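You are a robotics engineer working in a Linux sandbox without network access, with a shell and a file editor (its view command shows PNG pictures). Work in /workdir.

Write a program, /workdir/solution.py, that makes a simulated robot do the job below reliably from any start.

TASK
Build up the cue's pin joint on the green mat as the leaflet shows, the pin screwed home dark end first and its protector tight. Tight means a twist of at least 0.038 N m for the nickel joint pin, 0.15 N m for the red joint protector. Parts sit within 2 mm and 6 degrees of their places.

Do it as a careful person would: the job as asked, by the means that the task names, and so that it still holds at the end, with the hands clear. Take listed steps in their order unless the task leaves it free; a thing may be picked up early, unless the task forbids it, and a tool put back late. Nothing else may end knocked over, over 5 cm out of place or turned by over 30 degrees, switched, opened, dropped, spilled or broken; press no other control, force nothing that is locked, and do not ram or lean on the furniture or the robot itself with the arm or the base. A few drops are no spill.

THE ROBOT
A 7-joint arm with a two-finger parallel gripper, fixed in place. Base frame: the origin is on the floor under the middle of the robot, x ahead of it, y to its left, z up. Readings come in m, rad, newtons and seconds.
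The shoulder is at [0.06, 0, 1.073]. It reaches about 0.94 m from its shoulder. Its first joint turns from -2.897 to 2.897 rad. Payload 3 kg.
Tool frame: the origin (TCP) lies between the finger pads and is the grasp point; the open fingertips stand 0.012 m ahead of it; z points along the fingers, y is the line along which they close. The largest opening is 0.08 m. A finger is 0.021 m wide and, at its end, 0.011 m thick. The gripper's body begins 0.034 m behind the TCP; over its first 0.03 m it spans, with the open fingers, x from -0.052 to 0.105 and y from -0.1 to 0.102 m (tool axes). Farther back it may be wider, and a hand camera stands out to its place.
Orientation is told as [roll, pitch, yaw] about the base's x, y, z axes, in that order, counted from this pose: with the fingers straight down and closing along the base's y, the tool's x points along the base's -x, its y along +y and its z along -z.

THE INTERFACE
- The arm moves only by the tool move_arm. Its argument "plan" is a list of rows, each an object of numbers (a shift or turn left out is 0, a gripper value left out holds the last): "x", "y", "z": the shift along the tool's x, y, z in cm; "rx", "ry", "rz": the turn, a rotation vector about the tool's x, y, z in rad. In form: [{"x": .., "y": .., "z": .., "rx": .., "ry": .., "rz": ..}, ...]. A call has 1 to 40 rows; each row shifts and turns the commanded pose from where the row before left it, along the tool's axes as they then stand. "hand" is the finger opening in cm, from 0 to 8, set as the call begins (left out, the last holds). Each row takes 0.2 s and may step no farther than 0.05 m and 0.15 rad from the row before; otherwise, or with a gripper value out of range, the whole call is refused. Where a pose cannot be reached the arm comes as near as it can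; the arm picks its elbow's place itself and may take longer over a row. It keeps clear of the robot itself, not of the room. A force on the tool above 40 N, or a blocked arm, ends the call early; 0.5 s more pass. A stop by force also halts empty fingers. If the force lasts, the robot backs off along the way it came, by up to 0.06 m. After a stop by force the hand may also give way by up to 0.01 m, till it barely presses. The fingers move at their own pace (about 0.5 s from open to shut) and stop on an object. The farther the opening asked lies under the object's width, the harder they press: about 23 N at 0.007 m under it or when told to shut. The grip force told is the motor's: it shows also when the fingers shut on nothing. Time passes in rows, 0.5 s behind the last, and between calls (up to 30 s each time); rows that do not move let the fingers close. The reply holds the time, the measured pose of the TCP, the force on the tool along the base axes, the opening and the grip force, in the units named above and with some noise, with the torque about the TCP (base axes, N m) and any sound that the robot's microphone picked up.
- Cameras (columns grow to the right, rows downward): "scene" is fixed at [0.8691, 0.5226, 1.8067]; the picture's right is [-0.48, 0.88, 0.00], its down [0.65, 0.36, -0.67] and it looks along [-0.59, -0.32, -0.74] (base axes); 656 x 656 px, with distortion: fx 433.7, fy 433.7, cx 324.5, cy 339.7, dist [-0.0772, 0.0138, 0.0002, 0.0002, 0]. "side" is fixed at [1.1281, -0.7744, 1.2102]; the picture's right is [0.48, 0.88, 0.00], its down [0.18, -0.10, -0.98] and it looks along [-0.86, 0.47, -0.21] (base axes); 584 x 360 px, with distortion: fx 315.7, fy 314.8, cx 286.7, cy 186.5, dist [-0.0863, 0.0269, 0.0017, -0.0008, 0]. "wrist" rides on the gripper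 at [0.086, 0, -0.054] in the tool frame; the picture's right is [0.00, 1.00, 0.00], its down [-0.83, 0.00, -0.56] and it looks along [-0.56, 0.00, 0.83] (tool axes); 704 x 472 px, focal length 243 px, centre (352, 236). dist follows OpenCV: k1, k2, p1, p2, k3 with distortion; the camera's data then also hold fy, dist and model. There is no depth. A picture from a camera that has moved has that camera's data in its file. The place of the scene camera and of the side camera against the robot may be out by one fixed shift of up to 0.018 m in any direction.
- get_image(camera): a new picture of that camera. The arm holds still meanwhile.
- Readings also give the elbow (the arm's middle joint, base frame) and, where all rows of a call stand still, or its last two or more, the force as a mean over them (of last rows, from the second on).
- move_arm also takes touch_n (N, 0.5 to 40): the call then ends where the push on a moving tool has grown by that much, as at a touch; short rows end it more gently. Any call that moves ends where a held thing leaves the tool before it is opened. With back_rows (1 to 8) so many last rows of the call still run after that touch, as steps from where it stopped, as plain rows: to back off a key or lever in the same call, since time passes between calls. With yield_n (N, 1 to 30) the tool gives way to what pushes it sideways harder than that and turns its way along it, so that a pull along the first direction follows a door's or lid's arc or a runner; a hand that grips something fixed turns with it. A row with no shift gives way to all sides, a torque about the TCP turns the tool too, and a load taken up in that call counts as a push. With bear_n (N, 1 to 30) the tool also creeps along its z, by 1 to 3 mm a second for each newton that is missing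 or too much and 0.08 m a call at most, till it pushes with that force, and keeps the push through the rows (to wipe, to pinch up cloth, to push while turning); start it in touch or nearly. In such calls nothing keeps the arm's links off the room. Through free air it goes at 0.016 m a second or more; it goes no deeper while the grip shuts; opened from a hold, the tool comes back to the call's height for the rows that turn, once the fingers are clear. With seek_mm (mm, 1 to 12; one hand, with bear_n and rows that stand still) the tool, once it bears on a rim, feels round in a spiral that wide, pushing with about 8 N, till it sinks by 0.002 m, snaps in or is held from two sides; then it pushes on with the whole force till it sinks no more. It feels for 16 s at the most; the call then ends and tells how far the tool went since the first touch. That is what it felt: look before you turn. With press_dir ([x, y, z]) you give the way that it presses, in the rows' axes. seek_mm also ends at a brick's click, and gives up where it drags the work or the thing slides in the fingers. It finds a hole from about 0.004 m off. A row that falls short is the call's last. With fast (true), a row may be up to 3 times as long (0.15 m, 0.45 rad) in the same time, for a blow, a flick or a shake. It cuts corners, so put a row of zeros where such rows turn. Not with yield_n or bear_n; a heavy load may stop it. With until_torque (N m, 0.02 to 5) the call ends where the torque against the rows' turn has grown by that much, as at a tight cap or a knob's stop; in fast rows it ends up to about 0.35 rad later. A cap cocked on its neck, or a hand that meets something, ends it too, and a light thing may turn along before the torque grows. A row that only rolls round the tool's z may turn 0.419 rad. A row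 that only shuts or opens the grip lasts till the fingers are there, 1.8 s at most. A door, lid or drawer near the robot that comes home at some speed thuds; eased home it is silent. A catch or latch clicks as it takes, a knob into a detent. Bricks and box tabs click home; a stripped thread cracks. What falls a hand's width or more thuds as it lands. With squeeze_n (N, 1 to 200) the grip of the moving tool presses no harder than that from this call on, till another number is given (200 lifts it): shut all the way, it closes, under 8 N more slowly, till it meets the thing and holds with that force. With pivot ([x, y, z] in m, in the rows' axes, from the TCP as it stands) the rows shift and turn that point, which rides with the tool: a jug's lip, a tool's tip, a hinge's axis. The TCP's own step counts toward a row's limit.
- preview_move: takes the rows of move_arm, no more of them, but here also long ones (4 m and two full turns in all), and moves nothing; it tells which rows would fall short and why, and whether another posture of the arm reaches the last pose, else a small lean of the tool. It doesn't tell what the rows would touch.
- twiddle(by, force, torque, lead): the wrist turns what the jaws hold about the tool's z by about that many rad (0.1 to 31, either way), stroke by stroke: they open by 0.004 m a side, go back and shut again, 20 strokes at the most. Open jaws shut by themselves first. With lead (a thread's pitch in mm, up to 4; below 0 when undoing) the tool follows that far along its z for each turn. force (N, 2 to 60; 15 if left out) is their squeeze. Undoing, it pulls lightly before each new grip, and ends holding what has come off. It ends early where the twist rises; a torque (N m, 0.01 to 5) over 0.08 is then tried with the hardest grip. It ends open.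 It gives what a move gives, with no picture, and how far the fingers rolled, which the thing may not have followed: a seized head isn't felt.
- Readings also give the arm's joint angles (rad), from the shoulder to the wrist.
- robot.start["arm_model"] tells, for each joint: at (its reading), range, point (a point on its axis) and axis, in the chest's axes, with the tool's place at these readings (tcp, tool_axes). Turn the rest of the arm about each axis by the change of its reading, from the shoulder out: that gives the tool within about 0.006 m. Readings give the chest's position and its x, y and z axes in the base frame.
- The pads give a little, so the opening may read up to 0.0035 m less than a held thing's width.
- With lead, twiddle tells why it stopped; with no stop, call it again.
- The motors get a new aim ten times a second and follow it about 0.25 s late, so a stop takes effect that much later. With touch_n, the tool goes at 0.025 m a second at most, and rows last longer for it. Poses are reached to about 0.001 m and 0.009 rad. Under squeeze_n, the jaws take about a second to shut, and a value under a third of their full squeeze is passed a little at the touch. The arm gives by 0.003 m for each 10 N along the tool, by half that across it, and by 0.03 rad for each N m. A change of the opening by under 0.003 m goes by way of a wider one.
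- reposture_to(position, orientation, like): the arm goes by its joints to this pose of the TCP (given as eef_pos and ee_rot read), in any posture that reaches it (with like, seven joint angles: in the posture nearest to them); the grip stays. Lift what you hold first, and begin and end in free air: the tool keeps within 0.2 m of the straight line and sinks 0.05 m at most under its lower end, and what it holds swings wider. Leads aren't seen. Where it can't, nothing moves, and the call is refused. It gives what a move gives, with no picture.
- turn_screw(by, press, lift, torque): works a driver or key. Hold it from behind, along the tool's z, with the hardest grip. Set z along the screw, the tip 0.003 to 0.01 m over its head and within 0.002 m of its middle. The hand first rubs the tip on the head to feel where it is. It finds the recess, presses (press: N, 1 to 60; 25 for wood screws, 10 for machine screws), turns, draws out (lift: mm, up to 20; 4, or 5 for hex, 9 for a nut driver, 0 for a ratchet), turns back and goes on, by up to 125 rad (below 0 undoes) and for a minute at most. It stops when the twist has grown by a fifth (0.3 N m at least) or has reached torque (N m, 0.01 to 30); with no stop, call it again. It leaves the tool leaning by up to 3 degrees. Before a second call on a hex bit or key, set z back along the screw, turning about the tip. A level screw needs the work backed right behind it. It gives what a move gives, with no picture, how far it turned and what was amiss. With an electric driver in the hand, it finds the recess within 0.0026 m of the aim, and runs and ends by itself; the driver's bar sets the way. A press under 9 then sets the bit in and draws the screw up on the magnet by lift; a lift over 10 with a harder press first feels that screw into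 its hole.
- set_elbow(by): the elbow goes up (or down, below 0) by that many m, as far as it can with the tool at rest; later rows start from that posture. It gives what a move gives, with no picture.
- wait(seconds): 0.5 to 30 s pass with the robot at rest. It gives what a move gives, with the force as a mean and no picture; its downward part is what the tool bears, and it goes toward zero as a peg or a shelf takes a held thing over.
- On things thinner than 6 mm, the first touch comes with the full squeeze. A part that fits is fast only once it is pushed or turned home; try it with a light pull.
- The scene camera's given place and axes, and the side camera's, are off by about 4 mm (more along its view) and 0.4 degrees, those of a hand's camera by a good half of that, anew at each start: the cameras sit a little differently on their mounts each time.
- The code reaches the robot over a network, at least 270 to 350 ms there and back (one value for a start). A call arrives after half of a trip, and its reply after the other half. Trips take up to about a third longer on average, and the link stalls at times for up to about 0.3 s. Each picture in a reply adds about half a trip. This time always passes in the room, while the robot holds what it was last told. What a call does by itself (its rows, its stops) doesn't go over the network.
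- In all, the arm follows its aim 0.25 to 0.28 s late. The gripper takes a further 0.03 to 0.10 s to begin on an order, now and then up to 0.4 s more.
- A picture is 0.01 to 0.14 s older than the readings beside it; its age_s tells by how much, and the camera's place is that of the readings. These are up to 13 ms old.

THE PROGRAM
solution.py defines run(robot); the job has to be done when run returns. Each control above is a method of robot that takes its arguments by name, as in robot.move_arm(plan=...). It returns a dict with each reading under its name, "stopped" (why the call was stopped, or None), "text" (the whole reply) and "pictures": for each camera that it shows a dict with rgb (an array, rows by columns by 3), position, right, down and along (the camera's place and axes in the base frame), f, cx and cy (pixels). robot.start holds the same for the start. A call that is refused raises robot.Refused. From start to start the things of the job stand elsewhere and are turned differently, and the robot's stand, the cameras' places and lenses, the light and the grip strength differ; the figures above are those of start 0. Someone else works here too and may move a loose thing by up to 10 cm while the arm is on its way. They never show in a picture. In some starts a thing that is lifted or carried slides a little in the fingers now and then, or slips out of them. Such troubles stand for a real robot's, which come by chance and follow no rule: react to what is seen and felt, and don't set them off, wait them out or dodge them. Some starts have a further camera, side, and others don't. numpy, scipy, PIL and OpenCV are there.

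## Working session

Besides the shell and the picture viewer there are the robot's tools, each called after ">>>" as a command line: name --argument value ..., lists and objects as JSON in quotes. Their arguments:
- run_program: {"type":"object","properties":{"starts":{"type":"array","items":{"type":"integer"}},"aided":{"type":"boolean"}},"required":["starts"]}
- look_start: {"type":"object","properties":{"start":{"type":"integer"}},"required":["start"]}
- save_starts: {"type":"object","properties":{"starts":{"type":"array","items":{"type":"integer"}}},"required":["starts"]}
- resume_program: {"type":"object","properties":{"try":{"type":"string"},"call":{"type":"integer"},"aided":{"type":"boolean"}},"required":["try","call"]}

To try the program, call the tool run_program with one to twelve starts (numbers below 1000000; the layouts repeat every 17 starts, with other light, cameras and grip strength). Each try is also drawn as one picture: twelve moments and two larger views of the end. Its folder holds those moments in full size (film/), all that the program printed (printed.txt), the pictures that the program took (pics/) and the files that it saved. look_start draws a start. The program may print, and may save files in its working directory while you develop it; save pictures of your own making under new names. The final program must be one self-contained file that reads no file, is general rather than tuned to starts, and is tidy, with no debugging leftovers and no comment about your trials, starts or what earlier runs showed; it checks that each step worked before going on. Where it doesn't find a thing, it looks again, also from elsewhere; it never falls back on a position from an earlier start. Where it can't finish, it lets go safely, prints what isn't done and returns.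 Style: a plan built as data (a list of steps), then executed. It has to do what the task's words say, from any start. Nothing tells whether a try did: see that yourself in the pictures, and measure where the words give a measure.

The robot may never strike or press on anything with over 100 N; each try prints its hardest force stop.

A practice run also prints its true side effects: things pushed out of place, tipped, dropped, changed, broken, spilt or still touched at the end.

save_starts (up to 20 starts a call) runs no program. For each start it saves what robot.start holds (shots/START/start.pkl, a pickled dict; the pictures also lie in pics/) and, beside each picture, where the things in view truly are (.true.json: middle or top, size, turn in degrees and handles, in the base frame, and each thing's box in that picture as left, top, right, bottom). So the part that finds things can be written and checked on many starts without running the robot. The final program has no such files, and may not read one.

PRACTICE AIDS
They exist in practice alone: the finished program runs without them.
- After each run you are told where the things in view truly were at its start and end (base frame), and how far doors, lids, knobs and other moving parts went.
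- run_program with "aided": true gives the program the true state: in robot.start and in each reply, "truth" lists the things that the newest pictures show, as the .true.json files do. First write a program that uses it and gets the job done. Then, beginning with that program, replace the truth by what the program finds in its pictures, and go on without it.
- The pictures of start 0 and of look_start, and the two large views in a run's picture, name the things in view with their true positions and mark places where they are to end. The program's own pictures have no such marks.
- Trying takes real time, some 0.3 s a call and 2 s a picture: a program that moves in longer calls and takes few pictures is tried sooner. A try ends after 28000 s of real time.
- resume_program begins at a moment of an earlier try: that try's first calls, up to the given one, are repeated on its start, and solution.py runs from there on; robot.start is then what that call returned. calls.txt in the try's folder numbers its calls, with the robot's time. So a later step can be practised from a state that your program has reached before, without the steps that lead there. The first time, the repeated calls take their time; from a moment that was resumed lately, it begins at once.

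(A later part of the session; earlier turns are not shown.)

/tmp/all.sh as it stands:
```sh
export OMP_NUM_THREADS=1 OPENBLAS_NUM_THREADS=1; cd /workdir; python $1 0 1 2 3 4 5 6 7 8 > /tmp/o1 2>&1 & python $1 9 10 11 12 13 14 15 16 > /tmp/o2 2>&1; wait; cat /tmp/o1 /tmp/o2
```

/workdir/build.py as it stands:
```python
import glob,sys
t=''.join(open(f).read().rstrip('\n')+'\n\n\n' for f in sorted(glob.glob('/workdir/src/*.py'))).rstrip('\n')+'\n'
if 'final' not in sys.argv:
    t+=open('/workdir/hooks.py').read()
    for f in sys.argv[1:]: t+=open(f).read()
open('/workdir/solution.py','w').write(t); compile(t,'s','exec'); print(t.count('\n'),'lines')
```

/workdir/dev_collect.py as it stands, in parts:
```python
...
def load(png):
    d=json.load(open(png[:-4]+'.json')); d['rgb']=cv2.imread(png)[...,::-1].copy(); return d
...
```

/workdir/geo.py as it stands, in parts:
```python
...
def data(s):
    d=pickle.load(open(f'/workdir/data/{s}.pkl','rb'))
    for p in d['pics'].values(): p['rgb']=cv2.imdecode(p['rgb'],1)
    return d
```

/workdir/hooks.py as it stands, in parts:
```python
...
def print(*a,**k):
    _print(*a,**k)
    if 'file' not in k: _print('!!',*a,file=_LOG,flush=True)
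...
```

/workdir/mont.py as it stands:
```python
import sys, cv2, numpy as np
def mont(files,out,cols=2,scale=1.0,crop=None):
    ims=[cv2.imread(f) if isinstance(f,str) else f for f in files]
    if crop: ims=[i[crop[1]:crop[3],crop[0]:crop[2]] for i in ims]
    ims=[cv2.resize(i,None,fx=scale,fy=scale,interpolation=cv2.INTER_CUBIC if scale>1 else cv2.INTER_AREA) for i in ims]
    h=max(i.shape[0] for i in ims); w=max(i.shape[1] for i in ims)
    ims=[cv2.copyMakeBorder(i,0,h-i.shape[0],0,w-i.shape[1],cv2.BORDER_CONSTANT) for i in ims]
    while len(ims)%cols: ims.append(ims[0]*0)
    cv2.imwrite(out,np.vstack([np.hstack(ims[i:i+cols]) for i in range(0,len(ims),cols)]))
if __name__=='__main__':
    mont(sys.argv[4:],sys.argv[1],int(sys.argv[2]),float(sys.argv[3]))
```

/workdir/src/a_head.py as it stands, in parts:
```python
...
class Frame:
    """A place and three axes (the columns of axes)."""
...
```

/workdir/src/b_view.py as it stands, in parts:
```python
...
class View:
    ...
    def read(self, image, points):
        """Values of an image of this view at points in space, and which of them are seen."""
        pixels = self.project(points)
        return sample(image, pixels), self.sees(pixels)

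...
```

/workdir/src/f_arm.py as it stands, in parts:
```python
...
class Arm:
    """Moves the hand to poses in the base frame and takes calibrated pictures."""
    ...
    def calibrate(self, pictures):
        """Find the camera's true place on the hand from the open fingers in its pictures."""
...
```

```bash
cd /workdir; cat > /tmp/cal.py <<'EOF'
exec(open('/workdir/dev.py').read())
M=pickle.load(open('mount.pkl','rb'))
class R: pass
for s in map(int,sys.argv[1:]):
    d=data(s); o,ax,r=M[s]; res=[]
    for ks in (['over0','over1'],['s1','s2','s3']):
        a=Arm.__new__(Arm); a.given_mounts=[Frame(o,ax)]; a.reading={'grip_width':0.0801}
        a.calibrate([d['pics'][k] for k in ks]); res.append((a.mount.origin-o)*1000-r[:3]-[0,0,1])
    print(s,'old',o*1000+r[:3]+[0,0,1],'diff',*res)
EOF
bash /tmp/all.sh /tmp/cal.py | sed -n '1,3p;9,12p'; ls runs/021_start10/pics | head -8; cat runs/021_start10/pics/$(ls runs/021_start10/pics | grep json | sed -n 5p) | head -c 600; head -12 runs/021_start10/log.txt | cut -c1-150
```

```text
0 old [ 83.61  -0.42 -51.89] diff [ 0.09 -0.08 -0.09] [ 0.07 -0.08 -0.07]
1 old [ 85.4   -2.07 -52.69] diff [ 0.09  0.05 -0.1 ] [ 0.09 -0.   -0.04]
2 old [ 84.65  -0.15 -56.7 ] diff [ 0.15 -0.02 -0.06] [ 0.08 -0.03 -0.04]
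8 old [ 85.45   1.08 -55.18] diff [ 0.14 -0.01 -0.12] [ 0.08 -0.   -0.07]
9 old [ 88.59  -2.67 -57.9 ] diff [ 0.11 -0.01 -0.12] [ 0.11 -0.02 -0.1 ]
10 old [ 83.48   0.77 -50.77] diff [ 0.09 -0.07 -0.11] [ 0.08 -0.06 -0.08]
11 old [ 85.86  -0.76 -52.93] diff [ 0.13  0.03 -0.08] [ 0.11 -0.   -0.06]
000_scene.json
000_scene.png
000_side.json
000_side.png
000_wrist.json
000_wrist.png
002_wrist.json
002_wrist.png
{"position": [0.2921, 0.3986, 1.0924], "right": [-0.864, 0.5035, -0.0006], "down": [0.4165, 0.7153, 0.5612], "along": [0.283, 0.4846, -0.8276], "f": 242.9, "cx": 352.0, "cy": 236.0, "age_s": 0.124}STEP find the green mat real 0 cpu 1
    #1 mv9 t4 p 396.7 435.8 1040.7 r -0.00 0.00 1.04 F 0.2 -0.4 0.5 M -0.01 w 80.0 g 0 
    #3 mv3 t6 p 333.6 471.9 1038.4 r 0.00 0.00 1.04 F -0.3 0.3 0.5 M -0.01 w 80.0 g 0 
    #5 mv3 t8 p 274.8 507.9 1037.0 r 0.00 0.00 1.04 F 0.6 -0.4 0.6 M 0.02 w 80.0 g 0 
STEP find the parts real 13 cpu 5
    #7 mv3 hand=8 t13 p 275.2 507.6 1037.1 r 0.00 0.00 1.04 F 0.2 -0.0 0.2 M 0.02 w 80.0 g 0 
    #8 mv26 t19 p 478.4 559.7 951.9 r 0.00 0.01 -2.61 F 0.4 0.1 0.1 M -0.02 w 80.0 g 0 
    #10 mv21 t25 p 501.0 433.3 942.1 r 0.00 -0.00 1.83 F 0.1 0.0 -0.1 M 0.00 w 80.0 g 0 
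    #12 mv7 t28 p 394.0 514.6 940.0 r -0.01 0.00 1.57 F 0.3 -0.3 0.1 M 0.03 w 80.0 g 0 
    #14 mv7 t32 p 281.8 429.4 943.7 r 0.00 0.00 1.33 F -0.2 0.0 0.7 M 0.01 w 80.0 g 0 
    #16 mv20 t37 p 304.5 566.8 950.3 r 0.00 -0.00 -0.42 F 0.0 0.1 0.1 M 0.02 w 80.0 g 0 
    #18 mv14 t57 p 366.8 590.6 877.9 r -0.00 -0.00 0.47 F 0.2 0.0 -0.0 M -0.03 w 80.0 g 0 
```

```bash
cd /workdir && wc -l src/*.py hooks.py build.py dev.py
```

```text
  102 src/a_head.py
  159 src/b_view.py
  132 src/c_shapes.py
  125 src/d_scene.py
  174 src/e_parts.py
  174 src/f_arm.py
  109 src/g_grasp.py
  389 src/h_job.py
   63 hooks.py
    6 build.py
   22 dev.py
 1455 total
```

```bash
cd /workdir && cat src/a_head.py src/b_view.py src/c_shapes.py
```

```text
"""Build the cue's pin joint on the green mat.

The hand camera is calibrated against the mat's outline, the parts are found by
fitting their shapes to the edges in several pictures, and each is then put on
the cue by touch, in the leaflet's order.
"""
from dataclasses import dataclass, replace
from itertools import product

import cv2
import numpy as np
from scipy.spatial.transform import Rotation

MM = 0.001
UP = np.array([0.0, 0.0, 1.0])
FINGERS_DOWN = np.diag([-1.0, 1.0, -1.0])


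class Trouble(Exception):
    """A step went wrong in a way that another attempt may mend."""


class GiveUp(Exception):
    """The job cannot be carried on."""


# --------------------------------------------------------------------------
# Geometry
# --------------------------------------------------------------------------

def unit(v):
    v = np.asarray(v, float)
    return v / np.maximum(np.linalg.norm(v, axis=-1, keepdims=True), 1e-12)


def turn(rotvec):
    return Rotation.from_rotvec(rotvec).as_matrix()


def rotation_between(axes, other):
    """The rotation vector, in the first axes, that turns them into the other."""
    return Rotation.from_matrix(axes.T @ other).as_rotvec()


def heading(angle):
    return np.array([np.cos(angle), np.sin(angle), 0.0])


def wrap(angle):
    return (angle + np.pi) % (2 * np.pi) - np.pi


def tilt_of(axis):
    """Angle between an axis, taken either way round, and the vertical."""
    return float(np.arccos(min(1.0, abs(axis[2]))))


def across(axis):
    """Two unit vectors square to each axis and to one another."""
    helper = np.where(np.abs(axis[..., 2:]) < 0.9, UP, [1.0, 0.0, 0.0])
    first = unit(np.cross(helper, axis))
    return first, np.cross(axis, first)


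def hand_axes(yaw, lean=0.0):
    """Tool axes with the camera looking toward yaw and the fingers leaning that way."""
    return turn(yaw * UP) @ FINGERS_DOWN @ turn([0.0, -lean, 0.0])


@dataclass
class Frame:
    """A place and three axes (the columns of axes)."""
    origin: np.ndarray
    axes: np.ndarray

    def to_world(self, points):
        return np.asarray(points, float) @ self.axes.T + self.origin

    def to_local(self, points):
        return (np.asarray(points, float) - self.origin) @ self.axes

    def compose(self, inner):
        return Frame(self.to_world(inner.origin), self.axes @ inner.axes)

    def inverse(self):
        return Frame(-self.origin @ self.axes, self.axes.T)

    def shifted(self, by):
        return Frame(self.origin + by, self.axes)

    def at_height(self, height):
        return Frame(np.append(self.origin[:2], height), self.axes)

    @property
    def yaw(self):
        return float(np.arctan2(-self.axes[0, 1], self.axes[1, 1]))


def level_frame(origin, yaw):
    return Frame(np.asarray(origin, float), turn(yaw * UP))


# --------------------------------------------------------------------------
# Pictures
# --------------------------------------------------------------------------

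def sample(image, pixels, method=cv2.INTER_LINEAR):
    """Values of an image at an array of (column, row) positions."""
    flat = np.asarray(pixels, np.float32).reshape(-1, 2)
    count = len(flat)
    flat = np.pad(flat, ((0, 512 - count % 512), (0, 0))).reshape(-1, 512, 2)
    values = cv2.remap(image, flat, None, method, borderMode=cv2.BORDER_REPLICATE)
    values = values.reshape(-1, *image.shape[2:])[:count]
    return values.reshape(np.shape(pixels)[:-1] + image.shape[2:])


def tones(rgb):
    """Logarithmic brightness and two colour differences, which shade leaves alone."""
    r, g, b = np.moveaxis(np.log(rgb + 14.0), -1, 0)
    return np.stack([(r + g + b) / 3, r - g, g - b], -1).astype(np.float32)


def grain(tone):
    """Products (xx, yy, xy) of the tone's gradient, evened out in strength."""
    dx, dy = (cv2.Scharr(tone, -1, *order, scale=0.1) for order in ((1, 0), (0, 1)))
    xx, yy, xy = (np.einsum("ijk,ijk->ij", *pair) for pair in ((dx, dx), (dy, dy), (dx, dy)))
    size = np.sqrt(xx + yy) + 1e-6
    return np.stack([xx, yy, xy], -1) / (size * (size + 0.25))[..., None]


def camera_of(picture):
    axes = np.column_stack([picture["right"], picture["down"], picture["along"]])
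    return Frame(np.array(picture["position"], float), Rotation.from_matrix(axes).as_matrix())


class View:
    """A picture together with its camera."""

    def __init__(self, picture, camera=None):
        self.rgb = cv2.GaussianBlur(np.asarray(picture["rgb"], np.float32)[..., :3], (0, 0), 0.55)
        self.tone = tones(self.rgb)
        self.camera = camera or camera_of(picture)
        self.focal = np.array([picture["f"], picture.get("fy") or picture["f"]])
        self.centre = np.array([picture["cx"], picture["cy"]]) - 0.5
        self.distortion = picture.get("dist")
        self.clear = np.zeros(self.rgb.shape[:2], np.uint8)
        self.clear[3:-3, 3:-3] = 1
        self.grain = {0: grain(cv2.resize(self.tone, None, fx=2, fy=2, interpolation=cv2.INTER_CUBIC))}
        self.likeness = {}
        self.green = np.clip((-self.tone[..., 1] - 0.15) / 0.15, 0, 1) * (self.tone[..., 2] > 0.08)

    def balance(self, mat_tone):
        """Take the mat's tone as the origin of all tones."""
        self.tone = self.tone - np.float32(mat_tone)
        self.likeness = {}

    def like(self, shape):
        """Image of how well each pixel's tone suits a shape, 0 to 1."""
        if shape not in self.likeness:
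            off = (self.tone - np.float32(shape.tone)) / np.float32(shape.spread)
            self.likeness[shape] = np.exp(-0.5 * np.einsum("ijk,ijk->ij", off, off))
        return self.likeness[shape]

    def pixels(self, local):
        """Picture positions of points given in the camera's axes."""
        flat = local[..., :2] / np.maximum(local[..., 2:], 1e-3)
        if self.distortion is not None:
            k1, k2, _, _, k3 = self.distortion
            r2 = np.minimum(np.sum(flat * flat, -1, keepdims=True), 2.0)
            flat = flat * (1 + r2 * (k1 + r2 * (k2 + r2 * k3)))
        return np.clip(flat * self.focal + self.centre, -9999, 9999)

    def project(self, points):
        return self.pixels(self.camera.to_local(points))

    def hide(self, corners):
        """Mark what lies behind a convex body as not seen."""
        hull = cv2.convexHull(np.round(self.project(corners)).astype(np.int32))
        cv2.fillConvexPoly(self.clear, hull, 0)
        cv2.polylines(self.clear, [hull], True, 0, 3)

    def sees(self, pixels):
        return sample(self.clear, pixels, cv2.INTER_NEAREST) > 0

    def read(self, image, points):
        """Values of an image of this view at points in space, and which of them are seen."""
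        pixels = self.project(points)
        return sample(image, pixels), self.sees(pixels)

    def edge_support(self, edges, blur):
        """How much of the edges shows in the picture, running the same way, and their length, in pixels."""
        if blur not in self.grain:
            self.grain[blur] = cv2.GaussianBlur(self.grain[0], (0, 0), 2 * blur)
        points, steps = edges
        pixels = self.project(points)
        dx, dy = np.moveaxis(10 * (self.project(points + 0.1 * steps) - pixels), -1, 0)
        length, seen = np.hypot(dx, dy) + 1e-9, self.sees(pixels)
        xx, yy, xy = np.moveaxis(sample(self.grain[blur], 2 * pixels + 0.5), -1, 0)
        shown = (xx * dy * dy + yy * dx * dx - 2 * xy * dx * dy) / length
        return np.sum(seen * shown, -1), np.sum(seen * length, -1)


def edge_score(views, edges_for, blur):
    """Share, up to 1, of a shape's edges that the views bear out."""
    shown, length = np.sum([view.edge_support(edges_for(view), blur) for view in views], 0)
    return shown / (length + 5.0)


def contrast(views, image_of, region_for):
    """Mean of an image at the inner points of a region less that at the outer ones, where seen."""
    sums = 0.0
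    for view in views:
        readings = [view.read(image_of(view), points) for points in region_for(view)]
        sums = sums + np.array([[(value * seen).mean(-1), seen.mean(-1)] for value, seen in readings])
    (inside, inside_seen), (outside, outside_seen) = sums
    return inside / (inside_seen + 0.3) - outside / (outside_seen + 0.01)


def search(score, start, spread, rounds=8, count=120):
    """Climb a score by drawing guesses ever closer about the best ones."""
    random = np.random.default_rng(0)
    spread = np.asarray(spread, float)
    mean, shape = np.zeros(len(spread)), np.eye(len(spread))
    for _ in range(rounds):
        draws = mean + random.standard_normal((count, len(spread))) @ np.linalg.cholesky(shape).T
        draws[0] = mean
        best = draws[np.argsort(-score(start + draws * spread))[:count // 8]]
        shape = 0.8 * (best - mean).T @ (best - mean) / len(best) + 0.1 * shape
        mean = best.mean(0)
    found = start + mean * spread
    return found, float(score(found[None])[0])


def fit_edges(views, edges_at, start, spread):
    """Parameters at which edges_at(parameters, view) best meets the views, and the score."""
    found, spread = np.asarray(start, float), np.asarray(spread, float)
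    for blur, share in ((1.2, 1.0), (0, 0.3)):
        found, score = search(lambda guesses: edge_score(views, lambda view: edges_at(guesses, view), blur),
                              found, spread * share)
    return found, score


def straight_edges(segments, spacing):
    """Points along line segments, each with the step that it stands for."""
    points, steps = [], []
    for start, end in np.asarray(segments, float):
        count = max(2, int(np.linalg.norm(end - start) / spacing))
        points.append(start + np.outer((np.arange(count) + 0.5) / count, end - start))
        steps.append(np.tile((end - start) / count, (count, 1)))
    return np.concatenate(points), np.concatenate(steps)


def placed(points, poses):
    """Points of a level thing at each of several poses (x, y, z, yaw)."""
    return points @ turn(poses[:, 3:4] * UP).transpose(0, 2, 1) + poses[:, None, :3]


def placed_edges(edges, poses):
    return placed(edges[0], poses), placed(edges[1], poses * [0, 0, 0, 1])


# --------------------------------------------------------------------------
# Round things
# --------------------------------------------------------------------------

@dataclass(frozen=True)
class Shape:
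    """A tube, or a rod where the bore is 0, with its tone against the mat's and the spread of it."""
    name: str
    radius: float
    bore: float
    length: float
    tone: tuple = ()
    spread: tuple = ()

    @property
    def thin(self):
        return self.length < self.radius


BLACK = Shape("black joint ring", 11.2 * MM, 8.4 * MM, 4 * MM, (-0.3, 0.48, -0.24), (0.45, 0.12, 0.08))
PURPLE = Shape("purple stitch ring", 11.3 * MM, 8.3 * MM, 6 * MM, (0.2, 0.69, -0.34), (0.7, 0.10, 0.07))
BRASS = Shape("brass joint ring", 11.3 * MM, 8.3 * MM, 4 * MM, (0.5, 0.57, -0.03), (0.7, 0.06, 0.09))
COLLAR = Shape("cream joint collar", 11.4 * MM, 8.1 * MM, 16 * MM, (0.65, 0.55, -0.22), (0.45, 0.06, 0.06))
PIN = Shape("nickel joint pin", 4.5 * MM, 0.0, 76 * MM, (0.2, 0.55, -0.22), (0.7, 0.08, 0.08))
PROTECTOR = Shape("red joint protector", 10.9 * MM, 0.0, 47 * MM, (-0.4, 1.35, -0.12), (0.9, 0.25, 0.2))
TENON = Shape("tenon", 7.8 * MM, 4.8 * MM, 30 * MM)
CUE = Shape("cue", 11.4 * MM, 0.0, 82 * MM)
PEG = Shape("peg", 10 * MM, 0.0, 2 * 21 * MM)
HOLDER = Shape("pin holder", 10 * MM, 0.0, 2 * 30 * MM)
BUMP = Shape("something met", 4 * MM, 0.0, 4 * MM)
WOOD = Shape("wood", 0.0, 0.0, 0.0, (0.4, 0.73, 0.0), (0.5, 0.08, 0.09))
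SCREWED = PIN, PROTECTOR


@dataclass
class Thing:
    """A shape somewhere. Where its ends differ, the axis points to the one that goes on top."""
    shape: Shape
    centre: np.ndarray
    axis: np.ndarray
    score: float = 0.0

    @property
    def foot(self):
        return self.centre - self.axis * self.shape.length / 2

    @property
    def lying(self):
        return tilt_of(self.axis) > 1.0

    def out_of(self, frame):
        return replace(self, centre=frame.to_world(self.centre), axis=frame.axes @ self.axis)

    def within(self, frame):
        return self.out_of(frame.inverse())

    def skin(self, spacing=4 * MM):
        """Points on the outer wall."""
        radius, length = self.shape.radius, self.shape.length
        angles = np.linspace(0, 2 * np.pi, int(2 * np.pi * radius / spacing) + 1, endpoint=False)
        first, second = across(self.axis)
        rim = radius * (np.outer(np.cos(angles), first) + np.outer(np.sin(angles), second))
        levels = np.linspace(-length / 2, length / 2, int(length / spacing) + 2)
        return (self.centre + rim + levels[:, None, None] * self.axis).reshape(-1, 3)


def resting_height(shape, axes):
    """Height of a shape's centre over the plane that it touches."""
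    upright = np.abs(axes[..., 2])
    return shape.length / 2 * upright + shape.radius * np.sqrt(np.maximum(1 - upright ** 2, 0))


def facing(centres, axes, eye):
    """For each tube: its axis and its radius toward the eye, a third direction, the eye's offsets."""
    ray = eye - centres
    height = np.sum(ray * axes, -1, keepdims=True)
    toward = ray - height * axes + 1e-7
    axes = axes * np.where(height < 0, -1.0, 1.0)
    distance = np.linalg.norm(toward, axis=-1, keepdims=True)
    toward = toward / distance
    return axes[:, None], toward[:, None], np.cross(axes, toward)[:, None], np.abs(height), distance


def tube_edges(shape, centres, axes, eye):
    """Rims and outlines of tubes as seen from the eye; a hidden point gets no step."""
    up, toward, side, height, distance = facing(centres, axes, eye)
    half, count = shape.length / 2, 20
    angles = (np.arange(count) + 0.5) * 2 * np.pi / count
    cos, sin = np.cos(angles), np.sin(angles)
    outward = cos[:, None] * toward + sin[:, None] * side
    around = (cos[:, None] * side - sin[:, None] * toward) * 2 * np.pi / count
    front = cos > shape.radius / distance
    face = (height > half) & (cos > -2)
    rims = [(shape.radius, half, front | face), (shape.radius, -half, front)]
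    if shape.bore:
        slant = distance / np.maximum(height, 1e-4)
        rims += [(shape.bore, half, face), (shape.bore, -half, cos < -slant * half / shape.bore)]
    points = [centres[:, None] + level * up + radius * outward for radius, level, _ in rims]
    steps = [radius * around * seen[..., None] for radius, _, seen in rims]
    count = int(shape.length / (4 * MM)) + 1
    levels = ((np.arange(count) + 0.5) / count - 0.5)[:, None] * shape.length
    graze = np.minimum(shape.radius / distance, 1.0)[..., None]
    for way in (-1, 1):
        flank = shape.radius * (graze * toward + way * np.sqrt(1 - graze ** 2) * side)
        points.append(centres[:, None] + flank + levels * up)
        steps.append(np.repeat(up * shape.length / count, count, 1))
    return np.concatenate(points, 1), np.concatenate(steps, 1)


def tube_region(shape, centres, axes, eye):
    """Points that must show the tubes' own colour, and points just outside their outline."""
    up, toward, side, _, _ = facing(centres, axes, eye)
    angles = (np.arange(16) + 0.5) * np.pi / 8
    cos, sin = np.cos(angles)[:, None], np.sin(angles)[:, None]
    outward = cos * toward + sin * side
    half = shape.length / 2
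    scatter = np.sin(np.arange(16) * 2.4)[:, None]
    wall = (shape.radius + shape.bore) / 2
    body = wall * outward + up * (half - 1 * MM) * (scatter if half > 5 * MM else 1.0)
    halo = (shape.radius + 3 * MM) * outward - np.sign(cos) * (half + 2 * MM) * up
    if half > 5 * MM:
        halo = np.concatenate([halo, (shape.radius + 3 * MM) * np.sign(sin) * side + scatter * half * up], 1)
    return centres[:, None] + body, centres[:, None] + halo


def varied(thing, changes):
    """Centres and axes of a thing shifted (x, y, z) and tipped (two ways) by each change."""
    first, second = across(thing.axis)
    axes = thing.axis + changes[:, 3:4] * first + changes[:, 4:5] * second
    return thing.centre + changes[:, :3], unit(axes)
```

```bash
cd /workdir && cat src/f_arm.py src/g_grasp.py
```

```text
# --------------------------------------------------------------------------
# The arm, its hand and its camera
# --------------------------------------------------------------------------

SHOULDER = np.array([0.06, 0.0, 1.073])
TIP = 12 * MM
FULL_OPENING = 80 * MM
YAW_MIDDLE, YAW_PLAY = 0.78, 2.85


def hand_boxes(opening, closed):
    """Boxes (low and high corner) that hold the hand as it closes from one opening to another.

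    The first two are the fingertips.
    """
    inner, outer = closed / 2 / MM, opening / 2 / MM
    fingers = [((-10.5, inner, -8), (10.5, outer + 14, 12)), ((-10.5, inner, -20), (10.5, outer + 20, -8)),
               ((-10.5, inner, -34), (10.5, outer + 27, -20))]
    boxes = [np.sort(np.multiply(box, [1, side, 1]), 0) for box in fingers for side in (1, -1)]
    boxes += [((-23, -102, -100), (23, 102, -34)), ((-52, -17, -81), (0, 17, -45)),
              ((26, -14, -98), (80, 14, -62)), ((72, -14, -84), (107, 14, -49)), ((-55, -90, -250), (55, 55, -100))]
    return np.array(boxes, float) * MM


def box_corners(boxes):
    picks = np.array(list(np.ndindex(2, 2, 2)))
    return boxes[:, picks, np.arange(3)]


def pad_edges(opening):
    """Edges of the finger pads that the hand camera sees, in the tool frame."""
    half = opening / 2 / MM
    segments = np.array([[(8.7, 2, 9.1), (8.7, 11, 9.1)], [(-8.7, 2, -5.65), (-8.7, 8, -5.65)],
                         [(8.7, 9.27, -5), (8.7, 9.27, 8.5)], [(8.7, 14.14, -4), (8.7, 14.14, 8)],
                         [(8, 8.28, -5.65), (-8, 8.28, -5.65)]]) + (0, half, 0)
    return straight_edges(np.concatenate([segments, segments * [1, -1, 1]]) * MM, 1.5 * MM)


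def bearing_of(point):
    return float(np.arctan2(point[1] - SHOULDER[1], point[0] - SHOULDER[0]))


def wrist_yaw(pose):
    """A pose's yaw, counted so that a change between two of them stays in the wrist's range."""
    middle = bearing_of(pose.origin) + YAW_MIDDLE
    return middle + wrap(pose.yaw - middle)


def within_reach(pose):
    """Whether the arm's length and the wrist's range allow a pose."""
    ray = pose.to_world([0, 0, -0.21]) - SHOULDER
    along = ray @ pose.axes[:, 2]
    stretch = np.hypot(np.sqrt(ray @ ray - along ** 2) - 0.088, along)
    return stretch < 0.710 and abs(wrist_yaw(pose) - bearing_of(pose.origin) - YAW_MIDDLE) < YAW_PLAY


def poses_between(start, goal, step, angle=0.14):
    """Poses on the straight way from start (left out) to goal, at most a step and an angle apart."""
    yaws = wrist_yaw(start), wrist_yaw(goal)
    leans = [turn(-yaw * UP) @ pose.axes for yaw, pose in zip(yaws, (start, goal))]
    tipping, shift = rotation_between(*leans), goal.origin - start.origin
    swing = np.linalg.norm(tipping) + abs(yaws[1] - yaws[0])
    count = int(np.ceil(max(np.linalg.norm(shift) / step, swing / angle, 1)))
    return [Frame(start.origin + share * shift,
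                  turn(np.interp(share, (0, 1), yaws) * UP) @ leans[0] @ turn(share * tipping))
            for share in np.arange(1, count + 1) / count]


class Arm:
    """Moves the hand to poses in the base frame and takes calibrated pictures."""

    def __init__(self, robot):
        self.robot, self.reading = robot, robot.start
        self.aim = self.pose
        self.given_mounts, self.mount, self.roll = [], None, None

    @property
    def pose(self):
        axes = Rotation.from_euler("xyz", self.reading["ee_rot"]).as_matrix() @ FINGERS_DOWN
        return Frame(np.array(self.reading["eef_pos"], float), axes)

    @property
    def opening(self):
        return self.reading["grip_width"]

    def call(self, control, **arguments):
        """Use a control after which the arm's aim is where it stands; tells why it stopped, if it did."""
        self.reading = getattr(self.robot, control)(**arguments)
        self.aim = self.pose
        return self.reading["stopped"]

    def rows(self, goals, step, angle=0.14):
        """The rows that lead through goals, with a rest at each."""
        poses = [self.aim]
        for goal in goals:
            poses += poses_between(poses[-1], goal, step, angle) + [goal]
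        changes = [np.append(100 * a.to_local(b.origin), rotation_between(a.axes, b.axes))
                   for a, b in zip(poses, poses[1:])]
        return [dict(zip(("x", "y", "z", "rx", "ry", "rz"), change.tolist())) for change in changes]

    def can_reach(self, *goals):
        reply = self.robot.preview_move(plan=self.rows(goals, 0.3, 0.45))
        return "would fall short" not in reply

    def go(self, *goals, step=0.04, **options):
        """Move through poses in free air."""
        rows = self.rows(goals, step)
        for first in range(0, len(rows), 40):
            stopped = self.call("move_arm", plan=rows[first:first + 40], **options)
            if stopped:
                raise Trouble(f"a move was stopped ({stopped})")
        self.arrive(goals[-1])

    def arrive(self, goal):
        """Take a goal as the aim, drawn toward the readings so that their noise averages out."""
        miss, twist = self.pose.origin - goal.origin, rotation_between(goal.axes, self.pose.axes)
        if np.linalg.norm(miss) > 8 * MM or np.linalg.norm(twist) > 0.05:
            raise Trouble("the hand did not get to its goal")
        self.aim = Frame(goal.origin + miss * [0.3, 0.3, 0.2], goal.axes @ turn(0.3 * twist))

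    def feel_toward(self, goal, force, step):
        """Move straight toward a pose until a touch; tells whether there was one."""
        start, way = self.aim, unit(goal.origin - self.aim.origin)
        rows = self.rows([goal], max(step, np.linalg.norm(goal.origin - start.origin) / 38))
        if not self.call("move_arm", plan=rows, touch_n=force):
            self.arrive(goal)
            return False
        self.aim = start.shifted(way * (way @ (self.pose.origin - start.origin)))
        return True

    def press(self, force, rows, **options):
        """Bear down on the spot with a force."""
        down = (-UP @ self.aim.axes).tolist()
        return self.call("move_arm", plan=[{}] * rows, bear_n=force, press_dir=down, **options)

    def set_fingers(self, opening):
        aim = self.aim
        if not self.call("move_arm", plan=[{}] * 3, hand=100 * opening):
            self.aim = aim

    def shoot(self):
        """A picture of the hand camera, as given."""
        picture = self.robot.get_image(camera="wrist")["pictures"]["wrist"]
        self.given_mounts.append(self.pose.inverse().compose(camera_of(picture)))
        return picture

    def given_mount(self):
        return Frame(np.mean([mount.origin for mount in self.given_mounts], 0),
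                     Rotation.from_matrix([mount.axes for mount in self.given_mounts]).mean().as_matrix())

    def calibrate(self, pictures):
        """Find the camera's true place on the hand from the open fingers in its pictures."""
        given = self.given_mount()
        views = [View(picture, given) for picture in pictures]
        points, steps = pad_edges(self.opening)

        def edges_at(changes, _):
            rolls = turn(changes[:, 3:] * given.axes[:, 2])
            return (points - given.origin - changes[:, None, :3]) @ rolls + given.origin, steps @ rolls

        change, _ = fit_edges(views, edges_at, np.zeros(4), np.array([2.5, 2.5, 2.5, 4]) * MM)
        self.roll = turn([0, 0, change[3]])
        self.mount = Frame(given.origin + change[:3], given.axes @ self.roll)

    def look(self):
        """A view from the hand camera with the hand masked, and the hand's pose in it."""
        picture = self.shoot()
        given = camera_of(picture)
        told = given.compose(self.given_mount().inverse())
        hand = Frame((told.origin + self.pose.origin) / 2, given.axes @ self.roll @ self.mount.axes.T)
        view = View(picture, hand.compose(self.mount))
        for corners in box_corners(hand_boxes(self.opening, self.opening)[:7]):
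            view.hide(hand.to_world(corners))
        return view, hand
# --------------------------------------------------------------------------
# Choosing hand poses
# --------------------------------------------------------------------------

AMPLE_ROOM = 5 * MM


@dataclass
class Grasp:
    """A hand pose about a part. Where low is set, the fingertips all but touch what the part rests on."""
    pose: Frame
    opening: float
    low: bool = False
    cost: float = 0.0


class Room:
    """The space about a place on the bench that the hand may use."""

    def __init__(self, bench, things, place):
        self.station = bench.station
        pegs = [Thing(HOLDER if x == HOLDER_PLACE else PEG, np.array([x, 0, 0]), UP).out_of(bench.board)
                for x in PEG_PLACES]
        points = np.concatenate([bench.board.to_world(BOARD.top_points(4 * MM)),
                                 bench.station.to_world(CLAMP.top_points(4 * MM))]
                                + [thing.skin() for thing in pegs + things])
        self.points = points[np.linalg.norm((points - place)[:, :2], axis=1) < 0.2]
        x, y, _ = self.station.to_local(place)
        self.half_width, self.leaflet_foot = max(0.22, abs(x) + 0.03), max(0.035, y + 0.025)

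    def clearance(self, pose, opening, closed):
        """The least gap between the hand and what stands about, the fingertips' support left out."""
        boxes = hand_boxes(opening, closed)
        x, y, height = np.moveaxis(self.station.to_local(pose.to_world(box_corners(boxes))), -1, 0)
        aside = np.abs(x) - self.half_width
        gaps = [np.min(self.leaflet_foot + 0.7 * height - y), np.min(np.maximum(-aside, height - 0.03)),
                np.min(np.maximum(0.075 - aside, height - 0.17)), height[2:].min() - 2 * MM]
        if min(gaps) < 0:
            return min(gaps)
        local = pose.to_local(self.points)[:, None]
        apart = np.maximum(boxes[:, 0] - local, local - boxes[:, 1]).max(-1)
        support = (local[:, 0, 2] > TIP - 2 * MM) | (self.points[:, 2] < self.station.origin[2] + height.min() + 2 * MM)
        apart[support, :2] = AMPLE_ROOM
        return min(*gaps, apart.min(), AMPLE_ROOM)

    def best(self, grasps, closed, reachable):
        """The grasp with most room for its cost, of those that the arm reaches."""
        rated = []
        for grasp in sorted(grasps, key=lambda grasp: grasp.cost):
            if sum(worth > AMPLE_ROOM - grasp.cost for worth, _ in rated) > 5:
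                break
            if within_reach(grasp.pose):
                room = self.clearance(grasp.pose, grasp.opening, closed)
                rated += [(room - grasp.cost, grasp)] * bool(room > -1 * MM)
        for _, grasp in sorted(rated, key=lambda pair: -pair[0])[:40]:
            if reachable(grasp.pose):
                return grasp
        raise Trouble("the hand has no room there")


def awkwardness(pose):
    """A small cost for turning the wrist far from where the camera faces outward."""
    return 0.25 * MM * abs(wrap(pose.yaw - bearing_of(pose.origin) - 0.3))


def hand_directions(thing):
    """Hand axes that close across a thing and point toward its foot, each with its pitch and cost."""
    level = across(thing.axis)[0] if tilt_of(thing.axis) > 0.01 else np.array([0.0, 1.0, 0.0])
    axes, spins, pitches = [thing.axis], np.arange(24) * np.pi / 12, {0.0: 0.0}
    if thing.lying:
        axes += [-thing.axis] * (thing.shape not in SCREWED)
        spins, pitches = (0, np.pi), {0.8: 0.0, 0.95: 1.0, 1.1: 2.5, 1.25: 4.0, -1.15: 3.0}
    elif not thing.shape.thin:
        pitches.update({0.35: 4.0, -0.35: 4.0})
    elif tilt_of(thing.axis) > 0.3:
        spins, pitches = (0, np.pi), {pitch: 5 * abs(pitch) for pitch in np.arange(-4, 5) * 0.1}
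    for axis, spin, (pitch, cost) in product(axes, spins, pitches.items()):
        closing = turn(spin * axis) @ level
        hand = np.column_stack([np.cross(closing, -axis), closing, -axis]) @ turn([0, -pitch, 0])
        yield axis, hand, (cost + 10 * abs(closing[2])) * MM


def grasps_for(thing, bench):
    """Ways to hold a thing, each as deep as the bench and the board let the fingertips go."""
    shape = thing.shape
    for (axis, hand, cost), (play, tight) in product(hand_directions(thing), ((14 * MM, 0.0), (7 * MM, 1.2 * MM))):
        opening = 2 * shape.radius + play
        tips = np.array([(x, side * y, TIP) for x in np.linspace(-10.5, 10.5, 15) * MM for side in (-1, 1)
                         for y in (shape.radius, opening / 2 + 12 * MM)]) @ hand.T
        spot = thing.centre + axis * (26 * MM if shape is PIN else 0.0)
        for shift in np.arange(-4, 5) * 2 * MM:
            origin = spot - hand @ [0, 0, 2 * MM] - shift * unit(hand[:, 0] * [1, 1, 0])
            sunk = np.max(bench.floor(origin + tips) - (origin + tips)[:, 2]) + 0.5 * MM
            pose = Frame(origin + UP * max(sunk, 0.0), hand)
            aside, _, ahead = pose.to_local(spot)
            if abs(aside) < 7.5 * MM and ahead < 11.2 * MM:
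                shallow = 1.5 * max(0.0, ahead - 9.5 * MM) + 0.2 * max(0.0, ahead - 5 * MM)
                yield Grasp(pose, opening, sunk > 0, cost + tight + 0.5 * abs(aside) + shallow + awkwardness(pose))


def centred(held):
    """A thing in the tool frame as the fingers align it: midway between them, square to their travel."""
    return replace(held, centre=held.centre * [1, 0, 1], axis=unit(held.axis * [1, 0, 1]))


def upright_pose(held, yaw, foot):
    """The hand pose, turned to a yaw, in which a held thing stands upright with its foot at a point."""
    axes = hand_axes(yaw, np.arctan2(-held.axis[0], -held.axis[2]))
    return Frame(foot - axes @ held.foot, axes)
```

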